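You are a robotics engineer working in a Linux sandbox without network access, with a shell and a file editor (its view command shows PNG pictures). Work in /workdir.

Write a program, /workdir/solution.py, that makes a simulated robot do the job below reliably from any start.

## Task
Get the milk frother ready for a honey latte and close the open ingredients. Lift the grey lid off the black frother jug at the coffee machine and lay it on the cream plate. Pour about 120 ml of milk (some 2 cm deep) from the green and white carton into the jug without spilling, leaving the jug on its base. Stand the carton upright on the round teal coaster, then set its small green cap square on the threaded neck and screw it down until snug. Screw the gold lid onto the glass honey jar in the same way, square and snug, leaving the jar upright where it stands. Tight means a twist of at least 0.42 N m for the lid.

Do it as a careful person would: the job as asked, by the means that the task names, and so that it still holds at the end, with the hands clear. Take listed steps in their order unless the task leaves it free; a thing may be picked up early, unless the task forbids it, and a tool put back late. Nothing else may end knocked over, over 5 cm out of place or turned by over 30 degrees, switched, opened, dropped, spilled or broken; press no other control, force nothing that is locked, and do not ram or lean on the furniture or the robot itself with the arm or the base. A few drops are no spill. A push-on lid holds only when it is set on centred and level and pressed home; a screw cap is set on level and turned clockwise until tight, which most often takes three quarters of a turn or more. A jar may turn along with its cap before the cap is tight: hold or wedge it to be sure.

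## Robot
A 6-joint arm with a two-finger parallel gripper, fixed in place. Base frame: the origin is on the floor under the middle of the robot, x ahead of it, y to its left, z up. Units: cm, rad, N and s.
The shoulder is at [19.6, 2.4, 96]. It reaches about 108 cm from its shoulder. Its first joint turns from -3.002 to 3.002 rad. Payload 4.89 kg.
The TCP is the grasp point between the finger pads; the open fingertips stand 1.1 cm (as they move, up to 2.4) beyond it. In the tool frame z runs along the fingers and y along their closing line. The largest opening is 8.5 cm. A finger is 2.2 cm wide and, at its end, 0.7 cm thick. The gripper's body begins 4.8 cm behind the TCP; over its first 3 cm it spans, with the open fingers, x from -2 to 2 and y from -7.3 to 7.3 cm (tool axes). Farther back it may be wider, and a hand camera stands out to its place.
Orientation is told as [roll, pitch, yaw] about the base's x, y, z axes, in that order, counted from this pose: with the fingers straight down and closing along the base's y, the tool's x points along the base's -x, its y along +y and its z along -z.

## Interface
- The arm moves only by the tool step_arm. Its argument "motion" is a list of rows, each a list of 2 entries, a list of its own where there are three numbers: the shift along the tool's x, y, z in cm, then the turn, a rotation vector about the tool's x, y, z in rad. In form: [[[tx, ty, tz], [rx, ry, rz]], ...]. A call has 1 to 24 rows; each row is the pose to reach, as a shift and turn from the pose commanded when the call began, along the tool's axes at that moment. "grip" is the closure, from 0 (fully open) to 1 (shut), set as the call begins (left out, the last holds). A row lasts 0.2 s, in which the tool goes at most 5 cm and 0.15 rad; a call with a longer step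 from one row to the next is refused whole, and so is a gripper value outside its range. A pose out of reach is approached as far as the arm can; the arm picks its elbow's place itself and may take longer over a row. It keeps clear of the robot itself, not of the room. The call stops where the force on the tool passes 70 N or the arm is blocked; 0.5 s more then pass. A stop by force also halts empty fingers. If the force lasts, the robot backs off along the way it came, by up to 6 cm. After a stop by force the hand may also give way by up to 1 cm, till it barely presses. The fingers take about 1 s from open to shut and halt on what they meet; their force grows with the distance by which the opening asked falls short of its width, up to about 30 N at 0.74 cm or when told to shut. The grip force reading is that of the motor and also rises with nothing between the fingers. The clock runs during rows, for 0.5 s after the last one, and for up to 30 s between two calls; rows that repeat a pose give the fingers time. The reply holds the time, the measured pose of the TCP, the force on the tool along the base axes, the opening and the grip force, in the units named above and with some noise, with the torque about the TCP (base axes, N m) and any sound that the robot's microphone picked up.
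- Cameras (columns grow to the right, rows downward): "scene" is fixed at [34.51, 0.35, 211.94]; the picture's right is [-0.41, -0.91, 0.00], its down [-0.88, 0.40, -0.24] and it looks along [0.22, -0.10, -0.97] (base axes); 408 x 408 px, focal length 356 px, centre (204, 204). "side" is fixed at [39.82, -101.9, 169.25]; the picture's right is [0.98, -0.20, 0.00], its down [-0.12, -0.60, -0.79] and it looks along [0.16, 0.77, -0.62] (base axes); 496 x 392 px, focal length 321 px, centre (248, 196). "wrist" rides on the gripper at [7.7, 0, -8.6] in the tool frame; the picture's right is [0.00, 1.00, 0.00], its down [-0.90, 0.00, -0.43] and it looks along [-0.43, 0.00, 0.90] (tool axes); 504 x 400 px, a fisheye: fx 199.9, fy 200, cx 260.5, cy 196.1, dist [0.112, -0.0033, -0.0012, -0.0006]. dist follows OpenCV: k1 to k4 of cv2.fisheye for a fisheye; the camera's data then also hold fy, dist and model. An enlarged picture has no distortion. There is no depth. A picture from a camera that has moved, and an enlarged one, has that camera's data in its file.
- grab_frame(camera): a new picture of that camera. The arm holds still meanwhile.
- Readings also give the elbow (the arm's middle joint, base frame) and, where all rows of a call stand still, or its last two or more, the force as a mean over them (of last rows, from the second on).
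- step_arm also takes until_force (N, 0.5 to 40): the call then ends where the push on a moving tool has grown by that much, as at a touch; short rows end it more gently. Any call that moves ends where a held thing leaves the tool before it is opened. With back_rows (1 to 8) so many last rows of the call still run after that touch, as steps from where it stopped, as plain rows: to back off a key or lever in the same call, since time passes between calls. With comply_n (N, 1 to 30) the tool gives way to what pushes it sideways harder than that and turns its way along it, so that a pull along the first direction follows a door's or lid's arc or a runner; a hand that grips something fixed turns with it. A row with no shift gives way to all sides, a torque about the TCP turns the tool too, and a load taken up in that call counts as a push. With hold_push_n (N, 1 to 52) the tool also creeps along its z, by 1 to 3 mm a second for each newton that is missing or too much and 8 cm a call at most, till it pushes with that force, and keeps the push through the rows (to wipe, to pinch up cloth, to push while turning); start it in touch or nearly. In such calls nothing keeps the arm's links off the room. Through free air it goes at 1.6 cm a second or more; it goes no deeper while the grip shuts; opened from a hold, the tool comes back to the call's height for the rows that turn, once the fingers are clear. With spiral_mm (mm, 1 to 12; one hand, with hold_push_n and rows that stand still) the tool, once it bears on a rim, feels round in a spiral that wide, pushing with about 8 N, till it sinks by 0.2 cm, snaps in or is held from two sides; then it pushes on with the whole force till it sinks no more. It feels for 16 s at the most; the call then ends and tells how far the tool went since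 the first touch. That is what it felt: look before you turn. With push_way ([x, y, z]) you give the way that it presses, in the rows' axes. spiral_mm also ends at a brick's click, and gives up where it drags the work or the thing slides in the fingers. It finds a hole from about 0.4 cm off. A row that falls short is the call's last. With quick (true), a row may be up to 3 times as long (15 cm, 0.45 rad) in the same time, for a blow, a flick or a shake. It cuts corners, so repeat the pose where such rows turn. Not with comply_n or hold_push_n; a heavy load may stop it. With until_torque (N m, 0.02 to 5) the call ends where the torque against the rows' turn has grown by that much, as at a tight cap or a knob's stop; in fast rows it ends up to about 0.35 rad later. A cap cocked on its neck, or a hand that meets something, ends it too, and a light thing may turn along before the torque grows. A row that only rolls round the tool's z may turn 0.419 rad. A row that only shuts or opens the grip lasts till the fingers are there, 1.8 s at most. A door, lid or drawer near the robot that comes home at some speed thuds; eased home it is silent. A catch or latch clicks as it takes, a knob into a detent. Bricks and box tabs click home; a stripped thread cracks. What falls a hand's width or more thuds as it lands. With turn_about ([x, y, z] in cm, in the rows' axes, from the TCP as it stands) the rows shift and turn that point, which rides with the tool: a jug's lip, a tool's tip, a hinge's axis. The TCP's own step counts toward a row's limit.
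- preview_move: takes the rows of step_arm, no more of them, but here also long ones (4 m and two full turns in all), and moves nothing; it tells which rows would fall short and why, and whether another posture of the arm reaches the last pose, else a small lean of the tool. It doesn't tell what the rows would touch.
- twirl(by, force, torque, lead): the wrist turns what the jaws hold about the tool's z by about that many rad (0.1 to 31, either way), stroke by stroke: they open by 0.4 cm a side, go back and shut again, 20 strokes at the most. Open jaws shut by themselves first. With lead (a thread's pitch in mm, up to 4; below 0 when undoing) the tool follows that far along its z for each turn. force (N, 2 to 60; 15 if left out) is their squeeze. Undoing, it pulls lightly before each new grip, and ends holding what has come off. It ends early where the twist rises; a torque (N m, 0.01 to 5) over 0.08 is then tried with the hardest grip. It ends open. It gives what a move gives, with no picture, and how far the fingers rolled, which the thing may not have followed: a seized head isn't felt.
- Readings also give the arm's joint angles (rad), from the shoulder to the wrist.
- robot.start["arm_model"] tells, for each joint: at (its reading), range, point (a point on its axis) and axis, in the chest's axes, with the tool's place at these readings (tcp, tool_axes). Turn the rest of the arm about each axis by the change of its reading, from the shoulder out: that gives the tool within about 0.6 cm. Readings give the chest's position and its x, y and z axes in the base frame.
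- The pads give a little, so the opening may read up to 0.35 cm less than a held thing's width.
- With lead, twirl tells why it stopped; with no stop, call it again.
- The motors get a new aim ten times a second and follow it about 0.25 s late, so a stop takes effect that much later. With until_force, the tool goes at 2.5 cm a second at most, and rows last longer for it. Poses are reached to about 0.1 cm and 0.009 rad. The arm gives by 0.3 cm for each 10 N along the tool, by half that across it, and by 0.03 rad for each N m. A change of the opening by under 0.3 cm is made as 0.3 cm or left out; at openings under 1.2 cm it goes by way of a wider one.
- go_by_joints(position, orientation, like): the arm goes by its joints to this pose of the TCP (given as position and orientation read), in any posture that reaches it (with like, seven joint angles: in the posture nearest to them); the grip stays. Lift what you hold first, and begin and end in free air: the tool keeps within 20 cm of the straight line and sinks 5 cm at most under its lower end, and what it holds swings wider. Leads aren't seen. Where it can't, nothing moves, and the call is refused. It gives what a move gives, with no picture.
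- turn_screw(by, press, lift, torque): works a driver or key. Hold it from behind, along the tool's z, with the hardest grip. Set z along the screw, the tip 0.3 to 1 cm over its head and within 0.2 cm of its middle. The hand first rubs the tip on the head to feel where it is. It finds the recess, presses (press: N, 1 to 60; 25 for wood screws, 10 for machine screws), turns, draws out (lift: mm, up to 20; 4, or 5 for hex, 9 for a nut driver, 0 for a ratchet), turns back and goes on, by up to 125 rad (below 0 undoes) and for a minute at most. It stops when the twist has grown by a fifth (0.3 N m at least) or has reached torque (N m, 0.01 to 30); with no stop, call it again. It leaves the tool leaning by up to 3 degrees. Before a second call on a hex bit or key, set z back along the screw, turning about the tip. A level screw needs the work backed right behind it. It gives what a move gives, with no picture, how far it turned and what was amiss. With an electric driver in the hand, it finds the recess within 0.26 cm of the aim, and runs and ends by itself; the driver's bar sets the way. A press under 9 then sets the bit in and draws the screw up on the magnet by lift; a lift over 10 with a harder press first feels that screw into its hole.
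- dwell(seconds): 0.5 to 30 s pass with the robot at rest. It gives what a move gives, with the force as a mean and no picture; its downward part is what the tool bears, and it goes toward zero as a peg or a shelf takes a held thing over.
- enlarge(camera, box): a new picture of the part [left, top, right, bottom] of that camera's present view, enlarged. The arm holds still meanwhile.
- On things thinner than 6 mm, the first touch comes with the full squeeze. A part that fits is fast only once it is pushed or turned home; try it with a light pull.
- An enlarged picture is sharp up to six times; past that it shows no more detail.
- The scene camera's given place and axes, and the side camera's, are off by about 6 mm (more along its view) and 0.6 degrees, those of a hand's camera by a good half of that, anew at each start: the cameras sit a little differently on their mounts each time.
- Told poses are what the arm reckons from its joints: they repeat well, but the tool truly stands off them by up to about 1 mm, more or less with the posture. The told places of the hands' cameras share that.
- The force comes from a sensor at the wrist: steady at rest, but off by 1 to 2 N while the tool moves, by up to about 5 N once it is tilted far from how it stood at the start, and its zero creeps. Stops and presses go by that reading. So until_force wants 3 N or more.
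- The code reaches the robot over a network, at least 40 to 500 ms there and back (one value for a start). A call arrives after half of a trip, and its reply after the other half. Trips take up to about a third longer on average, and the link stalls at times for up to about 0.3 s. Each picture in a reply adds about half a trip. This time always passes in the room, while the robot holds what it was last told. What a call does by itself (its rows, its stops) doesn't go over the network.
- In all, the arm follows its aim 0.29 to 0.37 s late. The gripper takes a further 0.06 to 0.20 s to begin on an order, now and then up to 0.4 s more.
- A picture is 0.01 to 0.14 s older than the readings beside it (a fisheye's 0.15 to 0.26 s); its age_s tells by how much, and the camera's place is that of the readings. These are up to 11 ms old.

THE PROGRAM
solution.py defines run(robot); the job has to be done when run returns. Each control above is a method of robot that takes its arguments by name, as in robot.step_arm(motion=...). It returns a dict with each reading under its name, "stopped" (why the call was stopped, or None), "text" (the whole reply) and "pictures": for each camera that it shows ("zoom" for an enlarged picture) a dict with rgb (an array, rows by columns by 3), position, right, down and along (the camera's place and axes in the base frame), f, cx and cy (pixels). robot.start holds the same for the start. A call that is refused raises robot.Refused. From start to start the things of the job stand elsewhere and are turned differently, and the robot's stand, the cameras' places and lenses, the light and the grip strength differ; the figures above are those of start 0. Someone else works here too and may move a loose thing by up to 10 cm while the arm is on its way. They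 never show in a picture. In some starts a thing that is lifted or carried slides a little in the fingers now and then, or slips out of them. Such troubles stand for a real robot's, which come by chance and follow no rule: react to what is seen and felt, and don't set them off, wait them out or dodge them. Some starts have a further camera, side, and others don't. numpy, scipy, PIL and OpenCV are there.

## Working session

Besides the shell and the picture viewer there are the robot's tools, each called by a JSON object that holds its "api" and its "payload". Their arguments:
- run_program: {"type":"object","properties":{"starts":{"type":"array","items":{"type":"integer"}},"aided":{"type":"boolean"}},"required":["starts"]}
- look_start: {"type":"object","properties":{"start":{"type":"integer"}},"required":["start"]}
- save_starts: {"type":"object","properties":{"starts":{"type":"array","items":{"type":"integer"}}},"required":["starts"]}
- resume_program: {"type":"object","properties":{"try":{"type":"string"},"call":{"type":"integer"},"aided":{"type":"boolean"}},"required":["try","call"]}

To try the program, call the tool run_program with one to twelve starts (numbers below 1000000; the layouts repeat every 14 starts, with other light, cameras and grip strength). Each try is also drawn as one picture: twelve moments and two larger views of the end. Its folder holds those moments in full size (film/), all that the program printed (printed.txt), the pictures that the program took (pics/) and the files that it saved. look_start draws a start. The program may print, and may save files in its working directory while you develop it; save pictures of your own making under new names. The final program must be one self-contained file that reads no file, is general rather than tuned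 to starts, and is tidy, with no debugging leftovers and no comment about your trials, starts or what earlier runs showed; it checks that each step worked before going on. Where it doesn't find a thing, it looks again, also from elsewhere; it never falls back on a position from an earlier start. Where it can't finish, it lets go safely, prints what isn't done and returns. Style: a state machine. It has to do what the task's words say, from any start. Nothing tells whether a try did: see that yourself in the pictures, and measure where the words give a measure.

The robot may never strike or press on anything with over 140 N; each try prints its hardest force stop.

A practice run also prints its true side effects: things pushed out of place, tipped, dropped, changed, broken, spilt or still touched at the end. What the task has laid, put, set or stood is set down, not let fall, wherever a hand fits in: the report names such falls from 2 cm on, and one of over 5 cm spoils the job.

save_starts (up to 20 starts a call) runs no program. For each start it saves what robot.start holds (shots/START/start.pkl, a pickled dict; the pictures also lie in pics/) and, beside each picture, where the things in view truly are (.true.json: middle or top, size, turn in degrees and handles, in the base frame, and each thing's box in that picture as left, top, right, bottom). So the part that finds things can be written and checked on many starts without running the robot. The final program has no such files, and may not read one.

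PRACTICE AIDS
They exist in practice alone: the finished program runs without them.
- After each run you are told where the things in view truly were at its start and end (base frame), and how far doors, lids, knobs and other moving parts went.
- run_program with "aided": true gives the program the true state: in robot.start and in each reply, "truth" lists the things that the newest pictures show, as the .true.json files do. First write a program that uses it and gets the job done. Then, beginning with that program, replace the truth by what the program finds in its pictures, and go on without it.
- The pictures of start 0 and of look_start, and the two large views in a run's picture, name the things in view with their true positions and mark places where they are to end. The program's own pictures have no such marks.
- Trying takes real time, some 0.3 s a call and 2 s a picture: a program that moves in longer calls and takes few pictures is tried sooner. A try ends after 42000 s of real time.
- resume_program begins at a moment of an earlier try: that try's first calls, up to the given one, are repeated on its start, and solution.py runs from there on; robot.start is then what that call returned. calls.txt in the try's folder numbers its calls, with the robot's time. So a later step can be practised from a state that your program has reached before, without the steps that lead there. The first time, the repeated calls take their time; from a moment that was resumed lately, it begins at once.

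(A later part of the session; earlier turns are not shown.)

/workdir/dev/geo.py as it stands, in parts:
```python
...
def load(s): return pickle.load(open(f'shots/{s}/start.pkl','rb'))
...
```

View /workdir/dev/m.png

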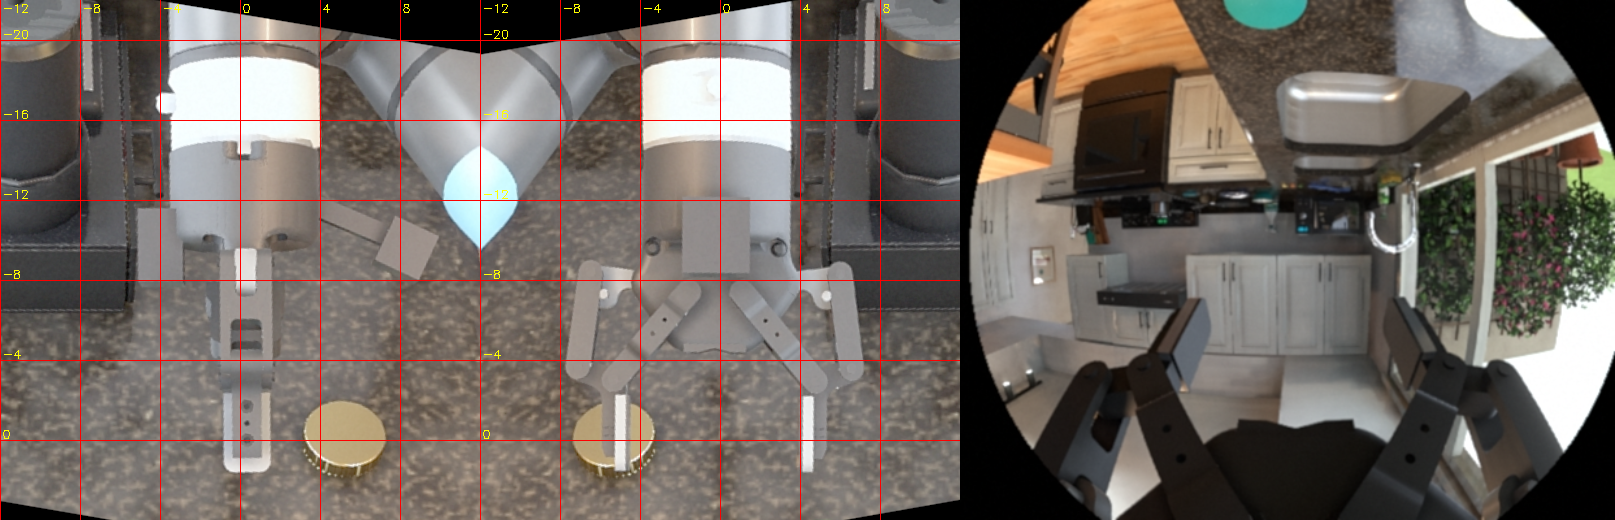

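```bash
cd /workdir; cat > dev/core.py <<'E'
import math
import time

import cv2
import numpy as np
from scipy import ndimage, optimize
from scipy.spatial.transform import Rotation

# ---------------------------------------------------------------- sizes (cm)

COUNTER = 91.5                       # height of the worktop
WORKTOP = (28.0, 104.0, -78.0, 32.0)  # part of it that is searched: x from, to, y from, to

JUG_RIM, JUG_FLOOR, JUG_R, JUG_BORE = 116.8, 104.8, 4.5, 4.25
KNOB_TOP, KNOB_WIDTH = 119.9, 2.6
CARTON_HALF, CARTON_BODY, CARTON_HEIGHT, SPOUT_R = 3.45, 21.7, 23.3, 1.0
COASTER_HEIGHT = 0.8
JAR_R, JAR_HEIGHT = 3.6, 9.8

TRAVEL = 124.0                       # TCP height that clears everything loose on the worktop
UP = np.array([0.0, 0.0, 1.0])
DOWNWARD = math.pi / 2               # pitch of a hand that points straight down


class Trouble(Exception):
    """A step did not work out; the state machine decides what to do about it."""


# ---------------------------------------------------------------- geometry

def turn(vector):
    return Rotation.from_rotvec(vector).as_matrix()


def heading(azimuth):
    return np.array([math.cos(azimuth), math.sin(azimuth), 0.0])


def hand(azimuth, pitch=DOWNWARD):
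    """Tool axes of a hand that faces `azimuth` and points `pitch` below the horizontal."""
    return turn([0, 0, azimuth]) @ turn([0, pitch - DOWNWARD, 0]) @ np.diag([-1.0, 1.0, -1.0])


def at(xy, z):
    return np.array([xy[0], xy[1], z], float)


def gap(a, b):
    """Distance of two places on the floor plan."""
    return math.hypot(a[0] - b[0], a[1] - b[1])


def wrap(angle, period=2 * math.pi):
    return (angle + period / 2) % period - period / 2


def tip_reach(opening):
    """How far the fingertips stand beyond the TCP: they swing on 5.7 cm links."""
    return math.sqrt(5.7 ** 2 - (opening / 2 - 0.55) ** 2) - 3.24


def closure(opening):
    return min(1.0, max(0.0, 1 - opening / 8.52))


# ---------------------------------------------------------------- the arm's shape

SHOULDER = np.array([6.0, 0.0, 96.0])
JOINT_LOW = np.array([-2.9, -1.6, 0.2, -1.1, 0.3, -2.98])
JOINT_HIGH = np.array([2.9, 1.9, 2.78, 4.7, 2.84, 2.98])
HAND_BALLS = np.array([             # x, y, z, radius in the tool frame, without the fingers
    [0, 0, -6.9, 2.2], [0, 0, -12, 4.0], [0, 0, -16, 4.0], [0, 0, -20, 4.0], [0, 0, -24.2, 5.2],
    [8.0, 0, -9.9, 2.1], [5.0, 0, -11.2, 1.2], [-4.3, 0, -10.2, 2.7]])


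def solve_arm(position, axes):
    """Joint angles and link balls (x, y, z, radius) for a tool pose, or None if out of reach."""
    wrist = position - 24.2 * axes[:, 2] - SHOULDER
    spread = math.hypot(wrist[0], wrist[1])
    if spread < 17:
        return None
    q1 = math.atan2(wrist[1], wrist[0]) - math.asin(13.4 / spread)
    out, across = heading(q1), heading(q1 + math.pi / 2)
    link = np.cross(axes[:, 2], across)
    link /= np.linalg.norm(link) + 1e-9
    hub = wrist - 10.0 * link - 12.7 * across
    ahead, above = hub @ out, hub[2]
    bend = (ahead ** 2 + above ** 2 - 42.5 ** 2 - 39.2 ** 2) / (2 * 42.5 * 39.2)
    if abs(bend) > 1:
        return None
    q3 = math.acos(bend)
    q2 = math.atan2(ahead, above) - math.atan2(39.2 * math.sin(q3), 42.5 + 39.2 * bend)
    q4 = q2 + q3 - math.atan2(-link[2], link @ out)
    q5 = math.acos(np.clip(axes[:, 2] @ across, -1, 1))
    q6 = math.atan2(-axes[:, 0] @ np.cross(axes[:, 2], link), -axes[:, 0] @ link)
    elbow = 42.5 * (math.sin(q2) * out + math.cos(q2) * UP) + 0.7 * across
    corner = wrist - 10.0 * link
    balls = [np.r_[SHOULDER + hub + (elbow - hub) * k, 5.0] for k in (0, 0.2, 0.4, 0.6, 0.8, 1)]
    balls += [np.r_[SHOULDER + p, 5.2] for p in (corner, (corner + hub) / 2, (corner + wrist) / 2)]
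    return np.array([q1, q2, q3, q4, q5, q6]), np.array(balls)


def hand_balls(position, axes, opening):
    half = opening / 2
    fingers = [[0, side * y, z, r] for side in (-1, 1)
               for y, z, r in ((half + 0.4, 0.4, 1.3), (half + 1.3, -2.8, 2.0), (5.3, -7.0, 2.2))]
    balls = np.vstack([HAND_BALLS, fingers])
    return np.c_[position + balls[:, :3] @ axes.T, balls[:, 3]]


class Obstacles:
    """Upright cylinders (x, y, radius, top) and boxes (low corner, high corner)."""

    def __init__(self, posts, boxes):
        self.posts = np.array(posts, float).reshape(-1, 4)
        self.boxes = np.array(boxes, float).reshape(-1, 2, 3)

    def distance(self, balls):
        centre, radius = balls[:, None, :3], balls[:, 3:]
        outside = np.maximum(self.boxes[:, 0] - centre, centre - self.boxes[:, 1])
        beside = np.linalg.norm(centre[..., :2] - self.posts[:, :2], axis=2) - self.posts[:, 2]
        over = centre[..., 2] - self.posts[:, 3]
        to_boxes = np.linalg.norm(np.maximum(outside, 0), axis=2)
        to_posts = np.hypot(np.maximum(beside, 0), np.maximum(over, 0))
        return float((np.hstack([to_boxes, to_posts]) - radius).min())

    def room(self, poses, opening=8.5):
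        """Least free room round hand and arm along the poses; very negative if one is out of reach."""
        least = 99.0
        for position, axes in poses:
            solved = solve_arm(position, axes)
            if solved is None or np.any(solved[0] < JOINT_LOW) or np.any(solved[0] > JOINT_HIGH):
                return -99.0
            links = solved[1]
            least = min(least, (links[:, 2] - links[:, 3]).min() - COUNTER,
                        self.distance(np.vstack([links, hand_balls(position, axes, opening)])))
        return least


def coffee_corner(jug):
    """Boxes round the drawer stand, coffee machine, wall and shelf, which stand about the jug."""
    x, y = jug[:2]
    return [[[x - 11.5, y - 6.5, COUNTER], [x + 28, y + 24, 99.5]],
            [[x - 6.0, y + 8.5, COUNTER], [x + 27, y + 24, 131.5]],
            [[x - 40, y + 22.5, 0], [x + 40, y + 60, 250]],
            [[x - 33, y + 6.3, 155], [x + 30, y + 24, 180]],
            [[x + 32, y - 150, 0], [x + 60, y + 24, 250]]]


# ---------------------------------------------------------------- moving

class Arm:
    """Moves given as poses in the base frame; keeps the latest readings."""

    def __init__(self, robot):
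        self.robot = robot
        self.note(robot.start)

    def note(self, reply):
        self.reply = reply
        self.position = np.array(reply["position"], float)
        self.axes = Rotation.from_euler("xyz", reply["orientation"]).as_matrix() @ hand(0)
        self.joints = np.delete(np.array(reply["joint angles"], float), 2)
        self.opening = reply["width"]
        return reply

    @property
    def azimuth(self):
        """Where the hand faces, counted through whole turns as the last joint has made them."""
        rough = self.joints[0] - self.joints[5]
        return rough + wrap(math.atan2(-self.axes[0, 1], self.axes[1, 1]) - rough)

    @property
    def pitch(self):
        return math.atan2(-self.axes[2, 2], self.axes[:, 2] @ heading(self.azimuth))

    def rows(self, poses):
        return [[(self.axes.T @ (position - self.position)).tolist(),
                 Rotation.from_matrix(self.axes.T @ axes).as_rotvec().tolist()]
                for position, axes in poses]

    def step(self, motion, **options):
        return self.note(self.robot.step_arm(motion=motion, **options))

    def follow(self, poses, **options):
        """Go through the poses, one a row; a stop on the way is trouble."""
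        while poses:
            count = len(poses) if len(poses) <= 20 else min(20, len(poses) - 4)
            reply = self.step(self.rows(poses[:count]), **options)
            if reply["stopped"]:
                raise Trouble("the arm was stopped: " + reply["stopped"])
            poses = poses[count:]

    @staticmethod
    def line(start, end, stride=4.0, swing=0.125):
        """Poses from one (position, azimuth, pitch) to another, easing in and out."""
        shift = end[0] - start[0]
        rows = max(np.linalg.norm(shift) / stride, math.hypot(end[1] - start[1], end[2] - start[2]) / swing)
        count = math.ceil(rows) + 2
        speed = np.minimum(np.minimum(np.arange(1, count + 1), np.arange(count, 0, -1)), 2.0)
        return [(start[0] + k * shift, hand(start[1] + k * (end[1] - start[1]), start[2] + k * (end[2] - start[2])))
                for k in np.cumsum(speed) / speed.sum()]

    @property
    def stance(self):
        return self.position, self.azimuth, self.pitch

    def go(self, position, azimuth=None, pitch=None, stride=4.0, swing=0.125, **options):
        end = (np.array(position, float), self.azimuth if azimuth is None else azimuth,
               self.pitch if pitch is None else pitch)
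        poses = self.line(self.stance, end, stride, swing)
        self.follow(poses + poses[-1:], **options)

    def settle(self, position, azimuth, pitch=DOWNWARD, **options):
        """Go to a pose and take out what error is left."""
        self.go(position, azimuth, pitch, **options)
        for _ in range(2):
            if np.linalg.norm(self.position - position) > 0.04:
                self.follow([(np.array(position, float), hand(azimuth, pitch))] * 2)

    def roll(self, angle):
        """Turn the hand about its own axis."""
        count = math.ceil(abs(angle) / 0.35) + 1
        reply = self.step([[[0, 0, 0], [0, 0, angle * min(1, (k + 1) / count)]] for k in range(count + 1)])
        if reply["stopped"]:
            raise Trouble("the arm was stopped: " + reply["stopped"])

    def feel(self, shift, force, stride=0.3):
        """Creep along a shift until something pushes back; tells whether it did."""
        shift = np.array(shift, float)
        count = min(24, max(2, math.ceil(np.linalg.norm(shift) / stride)))
        poses = [(self.position + shift * (k + 1) / count, self.axes) for k in range(count)]
        return bool(self.step(self.rows(poses), until_force=force)["stopped"])

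    def grip(self, opening):
        self.step([[[0, 0, 0], [0, 0, 0]]] * 2, grip=closure(opening))

    def weigh(self, seconds=0.5):
        """Mean upward force on the tool while the arm rests."""
        return self.note(self.robot.dwell(seconds=seconds))["mean force"][2]


E
cat > dev/cam.py <<'E'
# ---------------------------------------------------------------- pictures

class View:
    """A picture together with its camera."""

    def __init__(self, picture, mount=None):
        self.data = picture
        self.rgb = np.asarray(picture["rgb"])
        self.axes = np.array([picture["right"], picture["down"], picture["along"]], float).T
        self.position = np.array(picture["position"], float)
        if mount is not None:
            self.position = self.position + self.axes @ mount[:3]
            self.axes = self.axes @ turn(mount[3:])
        self.focal = np.array([picture["f"], picture.get("fy", picture["f"])])
        self.centre = np.array([picture["cx"], picture["cy"]])
        self.bend = picture["dist"] if picture.get("model") == "fisheye" else None

    def pixels(self, points):
        local = (np.asarray(points, float) - self.position) @ self.axes
        if self.bend is None:
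            return self.centre + self.focal * local[..., :2] / np.maximum(local[..., 2:], 1e-3)
        off = np.linalg.norm(local[..., :2], axis=-1, keepdims=True) + 1e-9
        angle = np.arctan2(off, local[..., 2:])
        bent = angle * (1 + sum(k * np.minimum(angle, 1.5) ** (2 * n + 2) for n, k in enumerate(self.bend)))
        return self.centre + self.focal * bent * local[..., :2] / off

    def sample(self, points):
        """Colours (0 to 1) seen at a 2-D array of points, and where the picture shows them."""
        where = (self.pixels(points) - 0.5).astype(np.float32)
        u, v = where[..., 0], where[..., 1]
        height, width = self.rgb.shape[:2]
        shown = (u > 1) & (u < width - 2) & (v > 1) & (v < height - 2)
        if self.bend is not None:
            shown &= np.hypot(u - self.centre[0], v - self.centre[1]) < 0.48 * width
        colours = cv2.remap(self.rgb.astype(np.float32) / 255, u, v, cv2.INTER_LINEAR,
                            borderMode=cv2.BORDER_REPLICATE)
        return colours, shown


E
cat > dev/collect.py <<'E'
import pickle
def run(robot):
    arm=Arm(robot); rec=[]; T={}
    def upd(d):
        for t in d.get('truth',[]):
            n=t['name']
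            if n=='lid': n='gold' if t['size'][0]>4 else 'cap'
            T[n]=t
    def keep(tag,d,cam):
        upd(d); rec.append(dict(tag=tag,pic=d['pictures'][cam],truth=dict(T),tcp=arm.position.copy(),axes=arm.axes.copy(),opening=arm.opening)); return View(d['pictures'][cam])
    def look(tag,P=None,r=None):
        v=keep(tag,robot.grab_frame(camera='wrist'),'wrist')
        if P is not None:
            ring=np.array(P)+r*np.array([[math.cos(a),math.sin(a),0] for a in np.arange(8)*math.pi/4])
            px=v.pixels(ring); c=(px.min(0)+px.max(0))/2; h=max((px.max(0)-px.min(0)).max()/2,20)
            c=np.clip(c,[h,h],[504-h,400-h])
            keep(tag+'_z',robot.enlarge(camera='wrist',box=[int(c[0]-h),int(c[1]-h),int(c[0]+h),int(c[1]+h)]),'zoom')
    upd(robot.start)
    for c in robot.start['pictures']: keep('start_'+c,robot.start,c)
    arm.go([44,arm.position[1]*0.3-25,138],0); 
    arm.go([52,-45,134],0,1.45); look('s1')
    arm.go([54,-22,134],0,1.45); look('s2')
    arm.go([54,0,134],0,1.45); look('s3')
    arm.go([66,0,132],math.pi/2,DOWNWARD); look('s4')
    J=T['frother jug']['centre']
    arm.go(at(J,127)+[0,-4,0]); look('jug1',at(J,117),7)
    arm.go(at(J,124)+[0,0,0]); look('jug2',at(J,117),7)
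    arm.go([66,0,128])
    def obs():
        c=T['milk carton']['centre']; j=T['preserve jar']['centre']
        return Obstacles([[c[0],c[1],4.9,115],[j[0],j[1],3.6,101.5],[J[0],J[1],5.3,120]],coffee_corner(J))
    C=T['milk carton']['centre']; arm.go(at(C,TRAVEL),0); look('carton_hi',at(C,114),7); C=T['milk carton']['centre']
    q1=arm.joints[0]
    arm.go(at(C,120),q1+2.2)
    for k in range(4):
        if k: arm.roll(1.5)
        look('neck%d'%k,at(C,114.8),2.6)
    arm.go(at(C,TRAVEL),0)
    for name,key,top,r in (('jar','preserve jar',100.3,4.6),('gold','gold',93,4.2),('cap','cap',92.6,2.6),('coaster','coaster',92.3,7),('plate','side plate',93.8,11)):
        if key not in T: print('not in truth',key); continue
        P=T[key]['centre']; arm.go(at(P,TRAVEL),0); look(name+'_hi',at(P,top),r+3); P=T[key]['centre']
        if name in('coaster','plate'): continue
        z=top+6.5; o=obs(); q1=arm.joints[0]
        best=max((min(o.room([(at(P,zz),hand(a)) for zz in (z,z+6,z+12,z+18)]),5)-0.01*abs(a),a) for a in q1+np.arange(-2.8,2.9,0.2))
        if best[0]<1: print('no room',name,best); continue
        arm.go(at(P,TRAVEL),best[1]); arm.go(at(P,z)); look(name+'_lo',at(P,top),r); arm.go(at(P,TRAVEL))
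    pickle.dump(rec,open('rec.pkl','wb'))
E
cat dev/core.py dev/cam.py dev/collect.py > solution.py
cat > dev/t2.py <<'E'
exec(open('dev/core.py').read())
print(solve_arm(np.array([26.05,-36.98,137.78]),hand(0))[0])
R=hand(math.radians(-3),math.radians(27)); print(solve_arm(np.array([55.5,-22.07,103.5])-9*R[:,2],R)[0])
E
python3 dev/t2.py
```

```text
[-1.39817164 -0.03520505  0.96293596  0.92773091  1.57079633 -1.39817164]
[-1.28642314 -0.3641132   2.54882362  2.76000024  0.57172879 -0.91393666]
```

{"api": "run_program", "payload": {"starts": [1,3], "aided": true}}

```text
start 1: the program ran to its end; ended at 78 s after 63 calls; force stops 0; side effects: none; picture: runs/011_start1/film.png
truly, at the start (base frame, cm): frother lid middle [72.0, 19.2, 118.0], turned 0.0 degrees; side plate middle [88.0, -35.2, 92.6], turned 109.0 degrees; milk carton middle [51.4, -15.5, 103.1], turned 113.0 degrees; frother jug middle [72.0, 19.2, 110.5], turned 0.0 degrees; coaster middle [43.3, -44.0, 91.9], turned 111.0 degrees; preserve jar middle [70.2, -13.4, 96.4], turned -123.0 degrees
truly, at the end (base frame, cm): frother lid middle [72.0, 19.2, 118.0], turned 0.0 degrees; side plate middle [88.0, -35.2, 92.6], turned 109.0 degrees; milk carton middle [51.4, -15.5, 103.1], turned 113.0 degrees; frother jug middle [72.0, 19.2, 110.5], turned 0.0 degrees; coaster middle [43.3, -44.0, 91.9], turned 111.0 degrees; preserve jar middle [70.2, -13.4, 96.4], turned -123.0 degrees; lid middle [50.0, -30.0, 92.0], turned 0.0 degrees
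truly, parts that move: coffee machine lid turns from 0 (shut) to 80 (open) degrees: -0 at the start, -0 to -0 on the way, -0 at the end; brew button slides from 0 (shut) to 2 (open) mm: -0 at the start, -0 to -0 on the way, -0 at the end; cup size dial turns from -50 (shut) to 50 (open) degrees: -0 at the start, -0 to -0 on the way, -0 at the end; pod drawer slides from 0 (shut) to 240 (open) mm: 0.1 at the start, 0.1 to 0.1 on the way, 0.1 at the end; frother button slides from 0 (shut) to 2 (open) mm: -0 at the start, -0 to -0 on the way, -0 at the end; coffee corner top drawer slides from 0 (shut) to 420 (open) mm: 0 at the start, 0 to 0 on the way, 0 at the end

start 3: the program ran to its end; ended at 82 s after 63 calls; force stops 0; side effects: none; picture: runs/011_start3/film.png
truly, at the start (base frame, cm): frother lid middle [72.0, 24.2, 118.0], turned 0.0 degrees; side plate middle [80.3, -29.2, 92.6], turned -160.0 degrees; milk carton middle [43.2, -9.0, 103.1], turned -120.0 degrees; frother jug middle [72.0, 24.2, 110.5], turned 0.0 degrees; coaster middle [49.1, -39.4, 91.9], turned 168.0 degrees; preserve jar middle [65.2, -8.7, 96.4], turned 15.0 degrees
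truly, at the end (base frame, cm): frother lid middle [72.0, 24.2, 118.0], turned 0.0 degrees; side plate middle [80.3, -29.2, 92.6], turned -160.0 degrees; milk carton middle [43.2, -9.0, 103.1], turned -120.0 degrees; frother jug middle [72.0, 24.2, 110.5], turned 0.0 degrees; coaster middle [49.1, -39.4, 91.9], turned 168.0 degrees; preserve jar middle [65.2, -8.7, 96.4], turned 15.0 degrees; lid middle [50.0, -25.0, 92.0], turned 0.0 degrees
truly, parts that move: frother button slides from 0 (shut) to 2 (open) mm: -0 at the start, -0 to -0 on the way, -0 at the end; coffee machine lid turns from 0 (shut) to 80 (open) degrees: -0 at the start, -0 to -0 on the way, -0 at the end; brew button slides from 0 (shut) to 2 (open) mm: -0 at the start, -0 to -0 on the way, -0 at the end; cup size dial turns from -50 (shut) to 50 (open) degrees: -0 at the start, -0 to -0 on the way, -0 at the end; wash program dial turns from -90 (shut) to 45 (open) degrees: -90 at the start, -90 to -90 on the way, -90 at the end; pod drawer slides from 0 (shut) to 240 (open) mm: 0.1 at the start, 0.1 to 0.1 on the way, 0.1 at the end; coffee corner top drawer slides from 0 (shut) to 420 (open) mm: 0 at the start, 0 to 0 on the way, 0 at the end
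```

```bash
cd /workdir
ls runs/011_start1; cat runs/011_start*/printed.txt; cat > dev/showrec.py <<'E'
import pickle,sys,cv2,numpy as np,glob
# showrec.py cols size tags(comma) dirs...
cols,S=int(sys.argv[1]),int(sys.argv[2]); tags=sys.argv[3].split(','); ims=[]
for d in sys.argv[4:]:
    for r in pickle.load(open(d+'/rec.pkl','rb')):
        if r['tag'] in tags or tags==['all'] and not r['tag'].startswith('start'):
            im=r['pic']['rgb'][:,:,::-1]; k=S/max(im.shape[:2]); im=cv2.resize(im,None,fx=k,fy=k,interpolation=cv2.INTER_AREA)
            c=np.zeros((S,S,3),np.uint8); c[:im.shape[0],:im.shape[1]]=im[:S,:S]; cv2.putText(c,d.split('start')[-1]+' '+r['tag'],(2,12),0,.4,(0,0,255)); ims.append(c)
while len(ims)%cols: ims.append(np.zeros_like(ims[0]))
cv2.imwrite('/workdir/dev/m.png',np.vstack([np.hstack(ims[i:i+cols]) for i in range(0,len(ims),cols)]))
E
python3 dev/showrec.py 4 400 s1,s2,s3,s4,neck0_z,jar_hi_z,jar_lo_z,cap_lo_z runs/011_start3
```

```text
calls.txt
film
film.png
pics
printed.txt
rec.pkl
solution.py
```

View /workdir/dev/m.png

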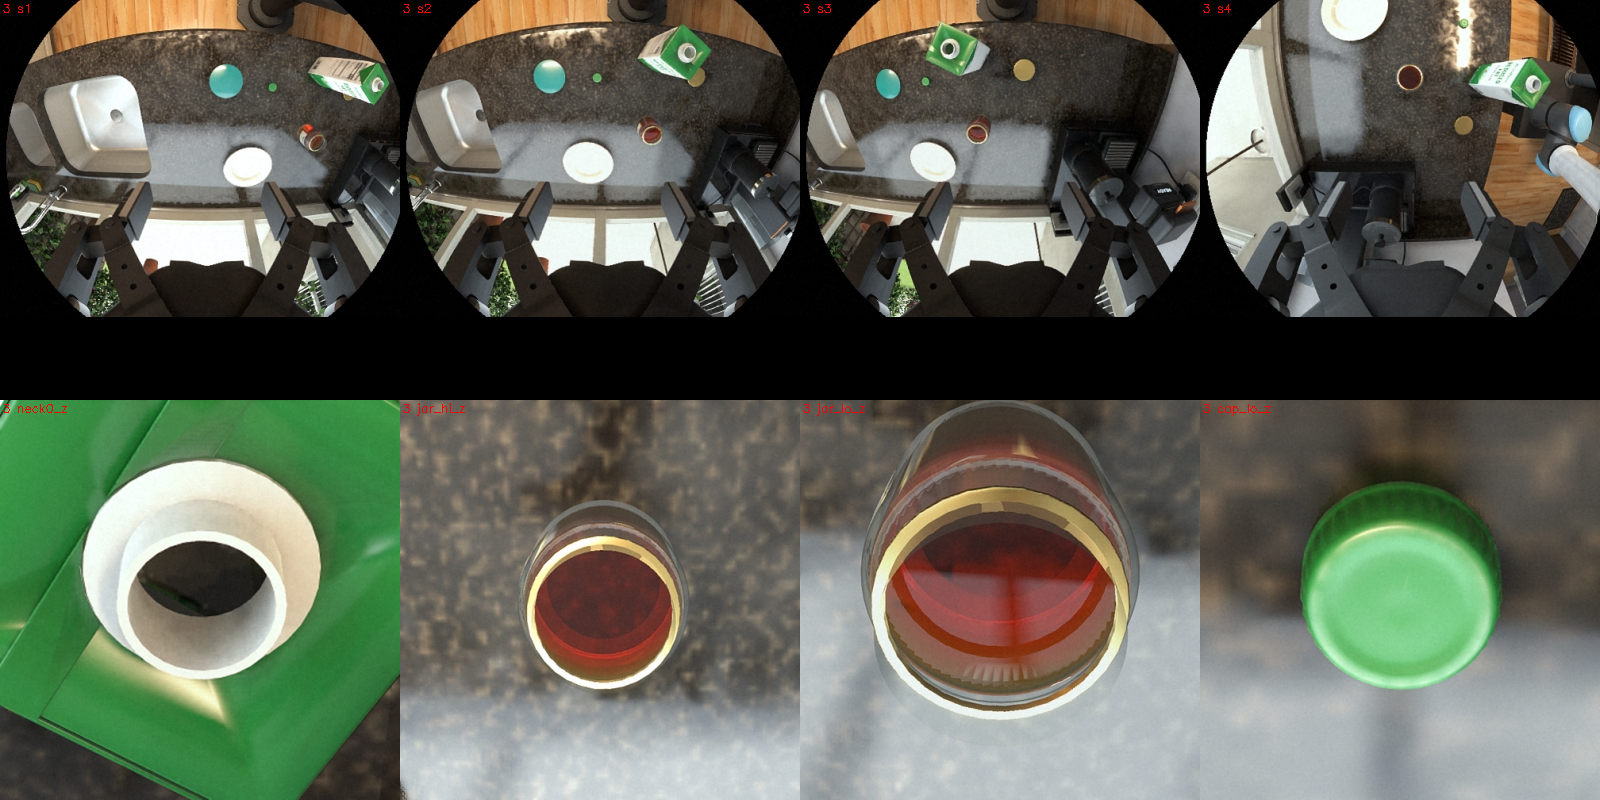

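```bash
cd /workdir; sed -i 's/arm.go(\[52,-45,134\],0,1.45)/arm.go([56,-48,134],0)/; s/arm.go(\[54,-22,134\],0,1.45)/arm.go([56,-24,134],0)/; s/arm.go(\[54,0,134\],0,1.45)/arm.go([56,0,134],0)/' dev/collect.py; cat dev/core.py dev/cam.py dev/collect.py > solution.py
```

```text
(no output)
```

{"api": "run_program", "payload": {"starts": [14,16,18,19,20,21,22,23,24,25,26,27], "aided": true}}

```text
start 14: the program ran to its end; ended at 68 s after 53 calls; force stops 0; side effects: none; picture: runs/012_start14/film.png
truly, at the start (base frame, cm): frother lid middle [72.0, 19.2, 118.0], turned 0.0 degrees; side plate middle [82.9, -35.3, 92.6], turned 76.0 degrees; milk carton middle [56.1, -22.1, 103.1], turned 87.0 degrees; frother jug middle [72.0, 19.2, 110.5], turned 0.0 degrees; coaster middle [44.7, -56.6, 91.9], turned 118.0 degrees; preserve jar middle [80.0, -14.9, 96.4], turned -137.0 degrees; coffee machine lid middle [73.1, 32.8, 128.4], turned to -0.0 degrees (shut 0.0, open 80.0)
truly, at the end (base frame, cm): frother lid middle [72.0, 19.2, 118.0], turned 0.0 degrees; side plate middle [82.9, -35.3, 92.6], turned 76.0 degrees; milk carton middle [56.1, -22.1, 103.1], turned 87.0 degrees; frother jug middle [72.0, 19.2, 110.5], turned 0.0 degrees; coaster middle [44.7, -56.6, 91.9], turned 118.0 degrees; preserve jar middle [80.0, -14.9, 96.4], turned -137.0 degrees; lid middle [50.0, -30.0, 92.0], turned 0.0 degrees
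truly, parts that move: coffee machine lid turns from 0 (shut) to 80 (open) degrees: -0 at the start, -0 to -0 on the way, -0 at the end; brew button slides from 0 (shut) to 2 (open) mm: -0 at the start, -0 to -0 on the way, -0 at the end; cup size dial turns from -50 (shut) to 50 (open) degrees: -0 at the start, -0 to -0 on the way, -0 at the end; pod drawer slides from 0 (shut) to 240 (open) mm: 0.1 at the start, 0.1 to 0.1 on the way, 0.1 at the end; wash program dial turns from -90 (shut) to 45 (open) degrees: -90 at the start, -90 to -90 on the way, -90 at the end; frother button slides from 0 (shut) to 2 (open) mm: -0 at the start, -0 to -0 on the way, -0 at the end; coffee corner top drawer slides from 0 (shut) to 420 (open) mm: 0 at the start, 0 to 0 on the way, 0 at the end
no room jar (np.float64(-99.00014), np.float64(0.01400000000000301))
no room cap (np.float64(-0.021902080049641767), np.float64(-1.4589999999999979))

start 16: the program ran to its end; ended at 77 s after 58 calls; force stops 0; side effects: none; picture: runs/012_start16/film.png
truly, at the start (base frame, cm): frother lid middle [67.0, 19.2, 118.0], turned 0.0 degrees; side plate middle [71.5, -45.6, 92.6], turned 20.0 degrees; milk carton middle [57.6, -25.4, 103.1], turned -173.0 degrees; frother jug middle [67.0, 19.2, 110.5], turned 0.0 degrees; coaster middle [40.9, -55.6, 91.9], turned 88.0 degrees; preserve jar middle [81.8, -3.4, 96.4], turned -148.0 degrees
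truly, at the end (base frame, cm): frother lid middle [67.0, 19.2, 118.0], turned 0.0 degrees; side plate middle [71.5, -45.6, 92.6], turned 20.0 degrees; milk carton middle [57.6, -25.4, 103.1], turned -173.0 degrees; frother jug middle [67.0, 19.2, 110.5], turned 0.0 degrees; coaster middle [40.9, -55.6, 91.9], turned 88.0 degrees; preserve jar middle [81.8, -3.4, 96.4], turned -148.0 degrees; lid middle [45.0, -30.0, 92.0], turned 0.0 degrees
truly, parts that move: coffee machine lid turns from 0 (shut) to 80 (open) degrees: -0 at the start, -0 to -0 on the way, -0 at the end; brew button slides from 0 (shut) to 2 (open) mm: -0 at the start, -0 to -0 on the way, -0 at the end; cup size dial turns from -50 (shut) to 50 (open) degrees: -0 at the start, -0 to -0 on the way, -0 at the end; pod drawer slides from 0 (shut) to 240 (open) mm: 0.1 at the start, 0.1 to 0.1 on the way, 0.1 at the end; frother button slides from 0 (shut) to 2 (open) mm: -0 at the start, -0 to -0 on the way, -0 at the end; wash program dial turns from -90 (shut) to 45 (open) degrees: -90 at the start, -90 to -90 on the way, -90 at the end; coffee corner top drawer slides from 0 (shut) to 420 (open) mm: 0 at the start, 0 to 0 on the way, 0 at the end
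no room jar (np.float64(-99.00044), np.float64(-0.04399999999999715))

start 18: the program ran to its end; ended at 75 s after 58 calls; force stops 0; side effects: none; picture: runs/012_start18/film.png
truly, at the start (base frame, cm): frother lid middle [72.0, 14.2, 118.0], turned 0.0 degrees; side plate middle [89.5, -40.9, 92.6], turned -177.0 degrees; milk carton middle [73.5, -9.4, 103.1], turned -4.0 degrees; frother jug middle [72.0, 14.2, 110.5], turned 0.0 degrees; coaster middle [46.3, -53.3, 91.9], turned 105.0 degrees; preserve jar middle [84.7, -15.1, 96.4], turned -86.0 degrees; coffee machine lid middle [73.1, 27.8, 128.4], turned to -0.0 degrees (shut 0.0, open 80.0); coffee machine plug middle [68.5, 36.7, 123.5], turned 0.0 degrees
truly, at the end (base frame, cm): frother lid middle [72.0, 14.2, 118.0], turned 0.0 degrees; side plate middle [89.5, -40.9, 92.6], turned -177.0 degrees; milk carton middle [73.5, -9.4, 103.1], turned -4.0 degrees; frother jug middle [72.0, 14.2, 110.5], turned 0.0 degrees; coaster middle [46.3, -53.3, 91.9], turned 105.0 degrees; preserve jar middle [84.7, -15.1, 96.4], turned -86.0 degrees; lid middle [50.0, -35.0, 92.0], turned 0.0 degrees
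truly, parts that move: coffee machine lid turns from 0 (shut) to 80 (open) degrees: -0 at the start, -0 to -0 on the way, -0 at the end; brew button slides from 0 (shut) to 2 (open) mm: -0 at the start, -0 to -0 on the way, -0 at the end; cup size dial turns from -50 (shut) to 50 (open) degrees: -0 at the start, -0 to -0 on the way, -0 at the end; pod drawer slides from 0 (shut) to 240 (open) mm: 0.1 at the start, 0.1 to 0.1 on the way, 0.1 at the end; frother button slides from 0 (shut) to 2 (open) mm: -0 at the start, -0 to -0 on the way, -0 at the end; wash program dial turns from -90 (shut) to 45 (open) degrees: -90 at the start, -90 to -90 on the way, -90 at the end; coffee corner top drawer slides from 0 (shut) to 420 (open) mm: 0 at the start, 0 to 0 on the way, 0 at the end
no room jar (np.float64(-99.00051), np.float64(0.05100000000000304))

start 19: the program ran to its end; ended at 84 s after 58 calls; force stops 0; side effects: none; picture: runs/012_start19/film.png
truly, at the start (base frame, cm): frother lid middle [77.0, 24.2, 118.0], turned 0.0 degrees; side plate middle [82.7, -41.9, 92.6], turned -126.0 degrees; milk carton middle [65.5, -21.8, 103.1], turned -19.0 degrees; frother jug middle [77.0, 24.2, 110.5], turned 0.0 degrees; coaster middle [43.3, -61.4, 91.9], turned -6.0 degrees; preserve jar middle [65.6, 1.9, 96.4], turned 131.0 degrees
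truly, at the end (base frame, cm): frother lid middle [77.0, 24.2, 118.0], turned 0.0 degrees; side plate middle [82.7, -41.9, 92.6], turned -126.0 degrees; milk carton middle [65.5, -21.8, 103.1], turned -19.0 degrees; frother jug middle [77.0, 24.2, 110.5], turned 0.0 degrees; coaster middle [43.3, -61.4, 91.9], turned -6.0 degrees; preserve jar middle [65.6, 1.9, 96.4], turned 131.0 degrees; lid middle [55.0, -25.0, 92.0], turned 0.0 degrees
truly, parts that move: coffee machine lid turns from 0 (shut) to 80 (open) degrees: -0 at the start, -0 to -0 on the way, -0 at the end; brew button slides from 0 (shut) to 2 (open) mm: -0 at the start, -0 to -0 on the way, -0 at the end; cup size dial turns from -50 (shut) to 50 (open) degrees: -0 at the start, -0 to -0 on the way, -0 at the end; pod drawer slides from 0 (shut) to 240 (open) mm: 0.1 at the start, 0.1 to 0.1 on the way, 0.1 at the end; frother button slides from 0 (shut) to 2 (open) mm: -0 at the start, -0 to -0 on the way, -0 at the end; coffee corner top drawer slides from 0 (shut) to 420 (open) mm: 0 at the start, 0 to 0 on the way, 0 at the end
no room cap (np.float64(0.8898453682800768), np.float64(-0.5189999999999971))

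start 20: the program ran to its end; ended at 71 s after 58 calls; force stops 0; side effects: none; picture: runs/012_start20/film.png
truly, at the start (base frame, cm): frother lid middle [72.0, 19.2, 118.0], turned 0.0 degrees; side plate middle [75.0, -33.9, 92.6], turned 64.0 degrees; milk carton middle [49.7, -9.4, 103.1], turned 24.0 degrees; frother jug middle [72.0, 19.2, 110.5], turned 0.0 degrees; coaster middle [37.9, -50.7, 91.9], turned 177.0 degrees; preserve jar middle [73.0, -12.4, 96.4], turned 67.0 degrees
truly, at the end (base frame, cm): frother lid middle [72.0, 19.2, 118.0], turned 0.0 degrees; side plate middle [75.0, -33.9, 92.6], turned 64.0 degrees; milk carton middle [49.7, -9.4, 103.1], turned 24.0 degrees; frother jug middle [72.0, 19.2, 110.5], turned 0.0 degrees; coaster middle [37.9, -50.7, 91.9], turned 177.0 degrees; preserve jar middle [73.0, -12.4, 96.4], turned 67.0 degrees; lid middle [50.0, -30.0, 92.0], turned 0.0 degrees
truly, parts that move: coffee machine lid turns from 0 (shut) to 80 (open) degrees: -0 at the start, -0 to -0 on the way, -0 at the end; brew button slides from 0 (shut) to 2 (open) mm: -0 at the start, -0 to -0 on the way, -0 at the end; cup size dial turns from -50 (shut) to 50 (open) degrees: -0 at the start, -0 to -0 on the way, -0 at the end; pod drawer slides from 0 (shut) to 240 (open) mm: 0.1 at the start, 0.1 to 0.1 on the way, 0.1 at the end; frother button slides from 0 (shut) to 2 (open) mm: -0 at the start, -0 to -0 on the way, -0 at the end
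no room gold (np.float64(-0.6152807200971763), np.float64(2.477000000000005))

start 21: the program ran to its end; ended at 87 s after 63 calls; force stops 0; side effects: none; picture: runs/012_start21/film.png
truly, at the start (base frame, cm): frother lid middle [77.0, 24.2, 118.0], turned 0.0 degrees; side plate middle [89.9, -33.6, 92.6], turned 52.0 degrees; milk carton middle [46.3, -10.9, 103.1], turned -126.0 degrees; frother jug middle [77.0, 24.2, 110.5], turned 0.0 degrees; coaster middle [47.4, -41.3, 91.9], turned 168.0 degrees; preserve jar middle [62.9, -19.6, 96.4], turned -128.0 degrees; flower pitcher middle [57.9, 40.2, 164.8], turned -25.0 degrees
truly, at the end (base frame, cm): frother lid middle [77.0, 24.2, 118.0], turned 0.0 degrees; side plate middle [89.9, -33.6, 92.6], turned 52.0 degrees; milk carton middle [46.3, -10.9, 103.1], turned -126.0 degrees; frother jug middle [77.0, 24.2, 110.5], turned 0.0 degrees; coaster middle [47.4, -41.3, 91.9], turned 168.0 degrees; preserve jar middle [62.9, -19.6, 96.4], turned -128.0 degrees; lid middle [55.0, -25.0, 92.0], turned 0.0 degrees
truly, parts that move: coffee machine lid turns from 0 (shut) to 80 (open) degrees: -0 at the start, -0 to -0 on the way, -0 at the end; cup size dial turns from -50 (shut) to 50 (open) degrees: -0 at the start, -0 to -0 on the way, -0 at the end; brew button slides from 0 (shut) to 2 (open) mm: -0 at the start, -0 to -0 on the way, -0 at the end; pod drawer slides from 0 (shut) to 240 (open) mm: 0.1 at the start, 0.1 to 0.1 on the way, 0.1 at the end; frother button slides from 0 (shut) to 2 (open) mm: -0 at the start, -0 to -0 on the way, -0 at the end; wash program dial turns from -90 (shut) to 45 (open) degrees: -90 at the start, -90 to -90 on the way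, -90 at the end; coffee corner top drawer slides from 0 (shut) to 420 (open) mm: 0 at the start, 0 to 0 on the way, 0 at the end

start 22: the program ran to its end; ended at 91 s after 63 calls; force stops 0; side effects: none; picture: runs/012_start22/film.png
truly, at the start (base frame, cm): frother lid middle [72.0, 19.2, 118.0], turned 0.0 degrees; side plate middle [85.5, -33.0, 92.6], turned 153.0 degrees; milk carton middle [48.0, -16.3, 103.1], turned -110.0 degrees; frother jug middle [72.0, 19.2, 110.5], turned 0.0 degrees; coaster middle [45.6, -60.1, 91.9], turned 172.0 degrees; preserve jar middle [73.9, -4.8, 96.4], turned 107.0 degrees
truly, at the end (base frame, cm): frother lid middle [72.0, 19.2, 118.0], turned 0.0 degrees; side plate middle [85.5, -33.0, 92.6], turned 153.0 degrees; milk carton middle [48.0, -16.3, 103.1], turned -110.0 degrees; frother jug middle [72.0, 19.2, 110.5], turned 0.0 degrees; coaster middle [45.6, -60.1, 91.9], turned 172.0 degrees; preserve jar middle [73.9, -4.8, 96.4], turned 107.0 degrees; lid middle [50.0, -30.0, 92.0], turned 0.0 degrees
truly, parts that move: coffee machine lid turns from 0 (shut) to 80 (open) degrees: -0 at the start, -0 to -0 on the way, -0 at the end; brew button slides from 0 (shut) to 2 (open) mm: -0 at the start, -0 to -0 on the way, -0 at the end; cup size dial turns from -50 (shut) to 50 (open) degrees: -0 at the start, -0 to -0 on the way, -0 at the end; pod drawer slides from 0 (shut) to 240 (open) mm: 0.1 at the start, 0.1 to 0.1 on the way, 0.1 at the end; wash program dial turns from -90 (shut) to 45 (open) degrees: -90 at the start, -90 to -90 on the way, -90 at the end; frother button slides from 0 (shut) to 2 (open) mm: -0 at the start, -0 to -0 on the way, -0 at the end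; coffee corner top drawer slides from 0 (shut) to 420 (open) mm: 0 at the start, 0 to 0 on the way, 0 at the end

start 23: the program ran to its end; ended at 79 s after 63 calls; force stops 0; side effects: none; picture: runs/012_start23/film.png
truly, at the start (base frame, cm): frother lid middle [72.0, 19.2, 118.0], turned 0.0 degrees; side plate middle [85.0, -38.1, 92.6], turned 43.0 degrees; milk carton middle [58.3, -15.9, 103.1], turned -106.0 degrees; frother jug middle [72.0, 19.2, 110.5], turned 0.0 degrees; coaster middle [45.3, -41.8, 91.9], turned -23.0 degrees; preserve jar middle [61.9, 3.4, 96.4], turned 85.0 degrees; flower pitcher middle [52.9, 35.2, 164.8], turned -25.0 degrees; coffee machine lid middle [73.1, 32.8, 128.4], turned to -0.0 degrees (shut 0.0, open 80.0); coffee machine plug middle [68.5, 41.7, 123.5], turned 0.0 degrees
truly, at the end (base frame, cm): frother lid middle [72.0, 19.2, 118.0], turned 0.0 degrees; side plate middle [85.0, -38.1, 92.6], turned 43.0 degrees; milk carton middle [58.3, -15.9, 103.1], turned -106.0 degrees; frother jug middle [72.0, 19.2, 110.5], turned 0.0 degrees; coaster middle [45.3, -41.8, 91.9], turned -23.0 degrees; preserve jar middle [61.9, 3.4, 96.4], turned 85.0 degrees; lid middle [50.0, -30.0, 92.0], turned 0.0 degrees
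truly, parts that move: coffee machine lid turns from 0 (shut) to 80 (open) degrees: -0 at the start, -0 to -0 on the way, -0 at the end; brew button slides from 0 (shut) to 2 (open) mm: -0 at the start, -0 to -0 on the way, -0 at the end; cup size dial turns from -50 (shut) to 50 (open) degrees: -0 at the start, -0 to -0 on the way, -0 at the end; pod drawer slides from 0 (shut) to 240 (open) mm: 0.1 at the start, 0.1 to 0.1 on the way, 0.1 at the end; frother button slides from 0 (shut) to 2 (open) mm: -0 at the start, -0 to -0 on the way, -0 at the end; coffee corner top drawer slides from 0 (shut) to 420 (open) mm: 0 at the start, 0 to 0 on the way, 0 at the end; wash program dial turns from -90 (shut) to 45 (open) degrees: -90 at the start, -90 to -90 on the way, -90 at the end

start 24: the program ran to its end; ended at 69 s after 53 calls; force stops 0; side effects: none; picture: runs/012_start24/film.png
truly, at the start (base frame, cm): frother lid middle [67.0, 19.2, 118.0], turned 0.0 degrees; side plate middle [69.3, -34.2, 92.6], turned 16.0 degrees; milk carton middle [38.5, -21.4, 103.1], turned 18.0 degrees; frother jug middle [67.0, 19.2, 110.5], turned 0.0 degrees; coaster middle [37.5, -58.7, 91.9], turned -6.0 degrees; preserve jar middle [79.0, -16.4, 96.4], turned 94.0 degrees; flower pitcher middle [47.9, 35.2, 164.8], turned -25.0 degrees; coffee machine lid middle [68.1, 32.8, 128.4], turned to -0.0 degrees (shut 0.0, open 80.0)
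truly, at the end (base frame, cm): frother lid middle [67.0, 19.2, 118.0], turned 0.0 degrees; side plate middle [69.3, -34.2, 92.6], turned 16.0 degrees; milk carton middle [38.5, -21.4, 103.1], turned 18.0 degrees; frother jug middle [67.0, 19.2, 110.5], turned 0.0 degrees; coaster middle [37.5, -58.7, 91.9], turned -6.0 degrees; preserve jar middle [79.0, -16.4, 96.4], turned 94.0 degrees; lid middle [45.0, -30.0, 92.0], turned 0.0 degrees
truly, parts that move: coffee machine lid turns from 0 (shut) to 80 (open) degrees: -0 at the start, -0 to -0 on the way, -0 at the end; brew button slides from 0 (shut) to 2 (open) mm: -0 at the start, -0 to -0 on the way, -0 at the end; cup size dial turns from -50 (shut) to 50 (open) degrees: -0 at the start, -0 to -0 on the way, -0 at the end; pod drawer slides from 0 (shut) to 240 (open) mm: 0.1 at the start, 0.1 to 0.1 on the way, 0.1 at the end; wash program dial turns from -90 (shut) to 45 (open) degrees: -90 at the start, -90 to -90 on the way, -90 at the end; coffee corner top drawer slides from 0 (shut) to 420 (open) mm: 0 at the start, 0 to 0 on the way, 0 at the end; frother button slides from 0 (shut) to 2 (open) mm: -0 at the start, -0 to -0 on the way, -0 at the end
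no room jar (np.float64(-99.00005), np.float64(-0.004999999999997007))
no room cap (np.float64(0.7351662107382573), np.float64(-1.731999999999998))

start 25: the program ran to its end; ended at 87 s after 63 calls; force stops 0; side effects: none; picture: runs/012_start25/film.png
truly, at the start (base frame, cm): frother lid middle [72.0, 24.2, 118.0], turned 0.0 degrees; side plate middle [84.9, -35.7, 92.6], turned -30.0 degrees; milk carton middle [77.6, -16.6, 103.1], turned -127.0 degrees; frother jug middle [72.0, 24.2, 110.5], turned 0.0 degrees; coaster middle [52.4, -44.1, 91.9], turned 154.0 degrees; preserve jar middle [61.7, 1.9, 96.4], turned 35.0 degrees
truly, at the end (base frame, cm): frother lid middle [72.0, 24.2, 118.0], turned 0.0 degrees; side plate middle [84.9, -35.7, 92.6], turned -30.0 degrees; milk carton middle [77.6, -16.6, 103.1], turned -127.0 degrees; frother jug middle [72.0, 24.2, 110.5], turned 0.0 degrees; coaster middle [52.4, -44.1, 91.9], turned 154.0 degrees; preserve jar middle [61.7, 1.9, 96.4], turned 35.0 degrees; lid middle [50.0, -25.0, 92.0], turned 0.0 degrees
truly, parts that move: coffee machine lid turns from 0 (shut) to 80 (open) degrees: -0 at the start, -0 to -0 on the way, -0 at the end; brew button slides from 0 (shut) to 2 (open) mm: -0 at the start, -0 to -0 on the way, -0 at the end; cup size dial turns from -50 (shut) to 50 (open) degrees: -0 at the start, -0 to -0 on the way, -0 at the end; pod drawer slides from 0 (shut) to 240 (open) mm: 0.1 at the start, 0.1 to 0.1 on the way, 0.1 at the end; frother button slides from 0 (shut) to 2 (open) mm: -0 at the start, -0 to -0 on the way, -0 at the end; coffee corner top drawer slides from 0 (shut) to 420 (open) mm: 0 at the start, 0 to 0 on the way, 0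 at the end; wash program dial turns from -90 (shut) to 45 (open) degrees: -90 at the start, -90 to -90 on the way, -90 at the end

start 26: the program ran to its end; ended at 94 s after 63 calls; force stops 0; side effects: none; picture: runs/012_start26/film.png
truly, at the start (base frame, cm): frother lid middle [67.0, 19.2, 118.0], turned 0.0 degrees; side plate middle [69.1, -47.2, 92.6], turned 14.0 degrees; milk carton middle [56.2, 3.9, 103.1], turned -34.0 degrees; frother jug middle [67.0, 19.2, 110.5], turned 0.0 degrees; coaster middle [37.0, -48.4, 91.9], turned -122.0 degrees; preserve jar middle [76.6, -9.7, 96.4], turned -156.0 degrees; flower pitcher middle [47.9, 35.2, 164.8], turned -25.0 degrees; coffee machine lid middle [68.1, 32.8, 128.4], turned to -0.0 degrees (shut 0.0, open 80.0); coffee machine plug middle [63.5, 41.7, 123.5], turned 0.0 degrees
truly, at the end (base frame, cm): frother lid middle [67.0, 19.2, 118.0], turned 0.0 degrees; side plate middle [69.1, -47.2, 92.6], turned 14.0 degrees; milk carton middle [56.2, 3.9, 103.1], turned -34.0 degrees; frother jug middle [67.0, 19.2, 110.5], turned 0.0 degrees; coaster middle [37.0, -48.4, 91.9], turned -122.0 degrees; preserve jar middle [76.6, -9.7, 96.4], turned -156.0 degrees; lid middle [45.0, -30.0, 92.0], turned 0.0 degrees
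truly, parts that move: coffee machine lid turns from 0 (shut) to 80 (open) degrees: -0 at the start, -0 to -0 on the way, -0 at the end; brew button slides from 0 (shut) to 2 (open) mm: -0 at the start, -0 to -0 on the way, -0 at the end; cup size dial turns from -50 (shut) to 50 (open) degrees: -0 at the start, -0 to -0 on the way, -0 at the end; pod drawer slides from 0 (shut) to 240 (open) mm: 0.1 at the start, 0.1 to 0.1 on the way, 0.1 at the end; frother button slides from 0 (shut) to 2 (open) mm: -0 at the start, -0 to -0 on the way, -0 at the end; coffee corner top drawer slides from 0 (shut) to 420 (open) mm: 0 at the start, 0 to 0 on the way, 0 at the end

start 27: the program ran to its end; ended at 72 s after 58 calls; force stops 0; side effects: none; picture: runs/012_start27/film.png
truly, at the start (base frame, cm): frother lid middle [72.0, 19.2, 118.0], turned 0.0 degrees; side plate middle [77.9, -44.8, 92.6], turned 44.0 degrees; milk carton middle [39.3, -31.3, 103.1], turned 3.0 degrees; frother jug middle [72.0, 19.2, 110.5], turned 0.0 degrees; coaster middle [43.8, -59.2, 91.9], turned -53.0 degrees; preserve jar middle [59.6, -7.8, 96.4], turned -144.0 degrees
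truly, at the end (base frame, cm): frother lid middle [72.0, 19.2, 118.0], turned 0.0 degrees; side plate middle [77.9, -44.8, 92.6], turned 44.0 degrees; milk carton middle [39.3, -31.3, 103.1], turned 3.0 degrees; frother jug middle [72.0, 19.2, 110.5], turned 0.0 degrees; coaster middle [43.8, -59.2, 91.9], turned -53.0 degrees; preserve jar middle [59.6, -7.8, 96.4], turned -144.0 degrees; lid middle [50.0, -30.0, 92.0], turned 0.0 degrees
truly, parts that move: coffee machine lid turns from 0 (shut) to 80 (open) degrees: -0 at the start, -0 to -0 on the way, -0 at the end; brew button slides from 0 (shut) to 2 (open) mm: -0 at the start, -0 to -0 on the way, -0 at the end; cup size dial turns from -50 (shut) to 50 (open) degrees: -0 at the start, -0 to -0 on the way, -0 at the end; pod drawer slides from 0 (shut) to 240 (open) mm: 0.1 at the start, 0.1 to 0.1 on the way, 0.1 at the end; wash program dial turns from -90 (shut) to 45 (open) degrees: -90 at the start, -90 to -90 on the way, -90 at the end; frother button slides from 0 (shut) to 2 (open) mm: -0 at the start, -0 to -0 on the way, -0 at the end; coffee corner top drawer slides from 0 (shut) to 420 (open) mm: 0 at the start, 0 to 0 on the way, 0 at the end
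no room cap (np.float64(0.6532573072002246), np.float64(0.9470000000000043))
```

```bash
cd /workdir; cat runs/012_start*/printed.txt; python3 dev/showrec.py 4 400 s2 runs/012_start*
```

```text
no room jar (np.float64(-99.00014), np.float64(0.01400000000000301))
no room cap (np.float64(-0.021902080049641767), np.float64(-1.4589999999999979))
no room jar (np.float64(-99.00044), np.float64(-0.04399999999999715))
no room jar (np.float64(-99.00051), np.float64(0.05100000000000304))
no room cap (np.float64(0.8898453682800768), np.float64(-0.5189999999999971))
no room gold (np.float64(-0.6152807200971763), np.float64(2.477000000000005))
no room jar (np.float64(-99.00005), np.float64(-0.004999999999997007))
no room cap (np.float64(0.7351662107382573), np.float64(-1.731999999999998))
no room cap (np.float64(0.6532573072002246), np.float64(0.9470000000000043))
```

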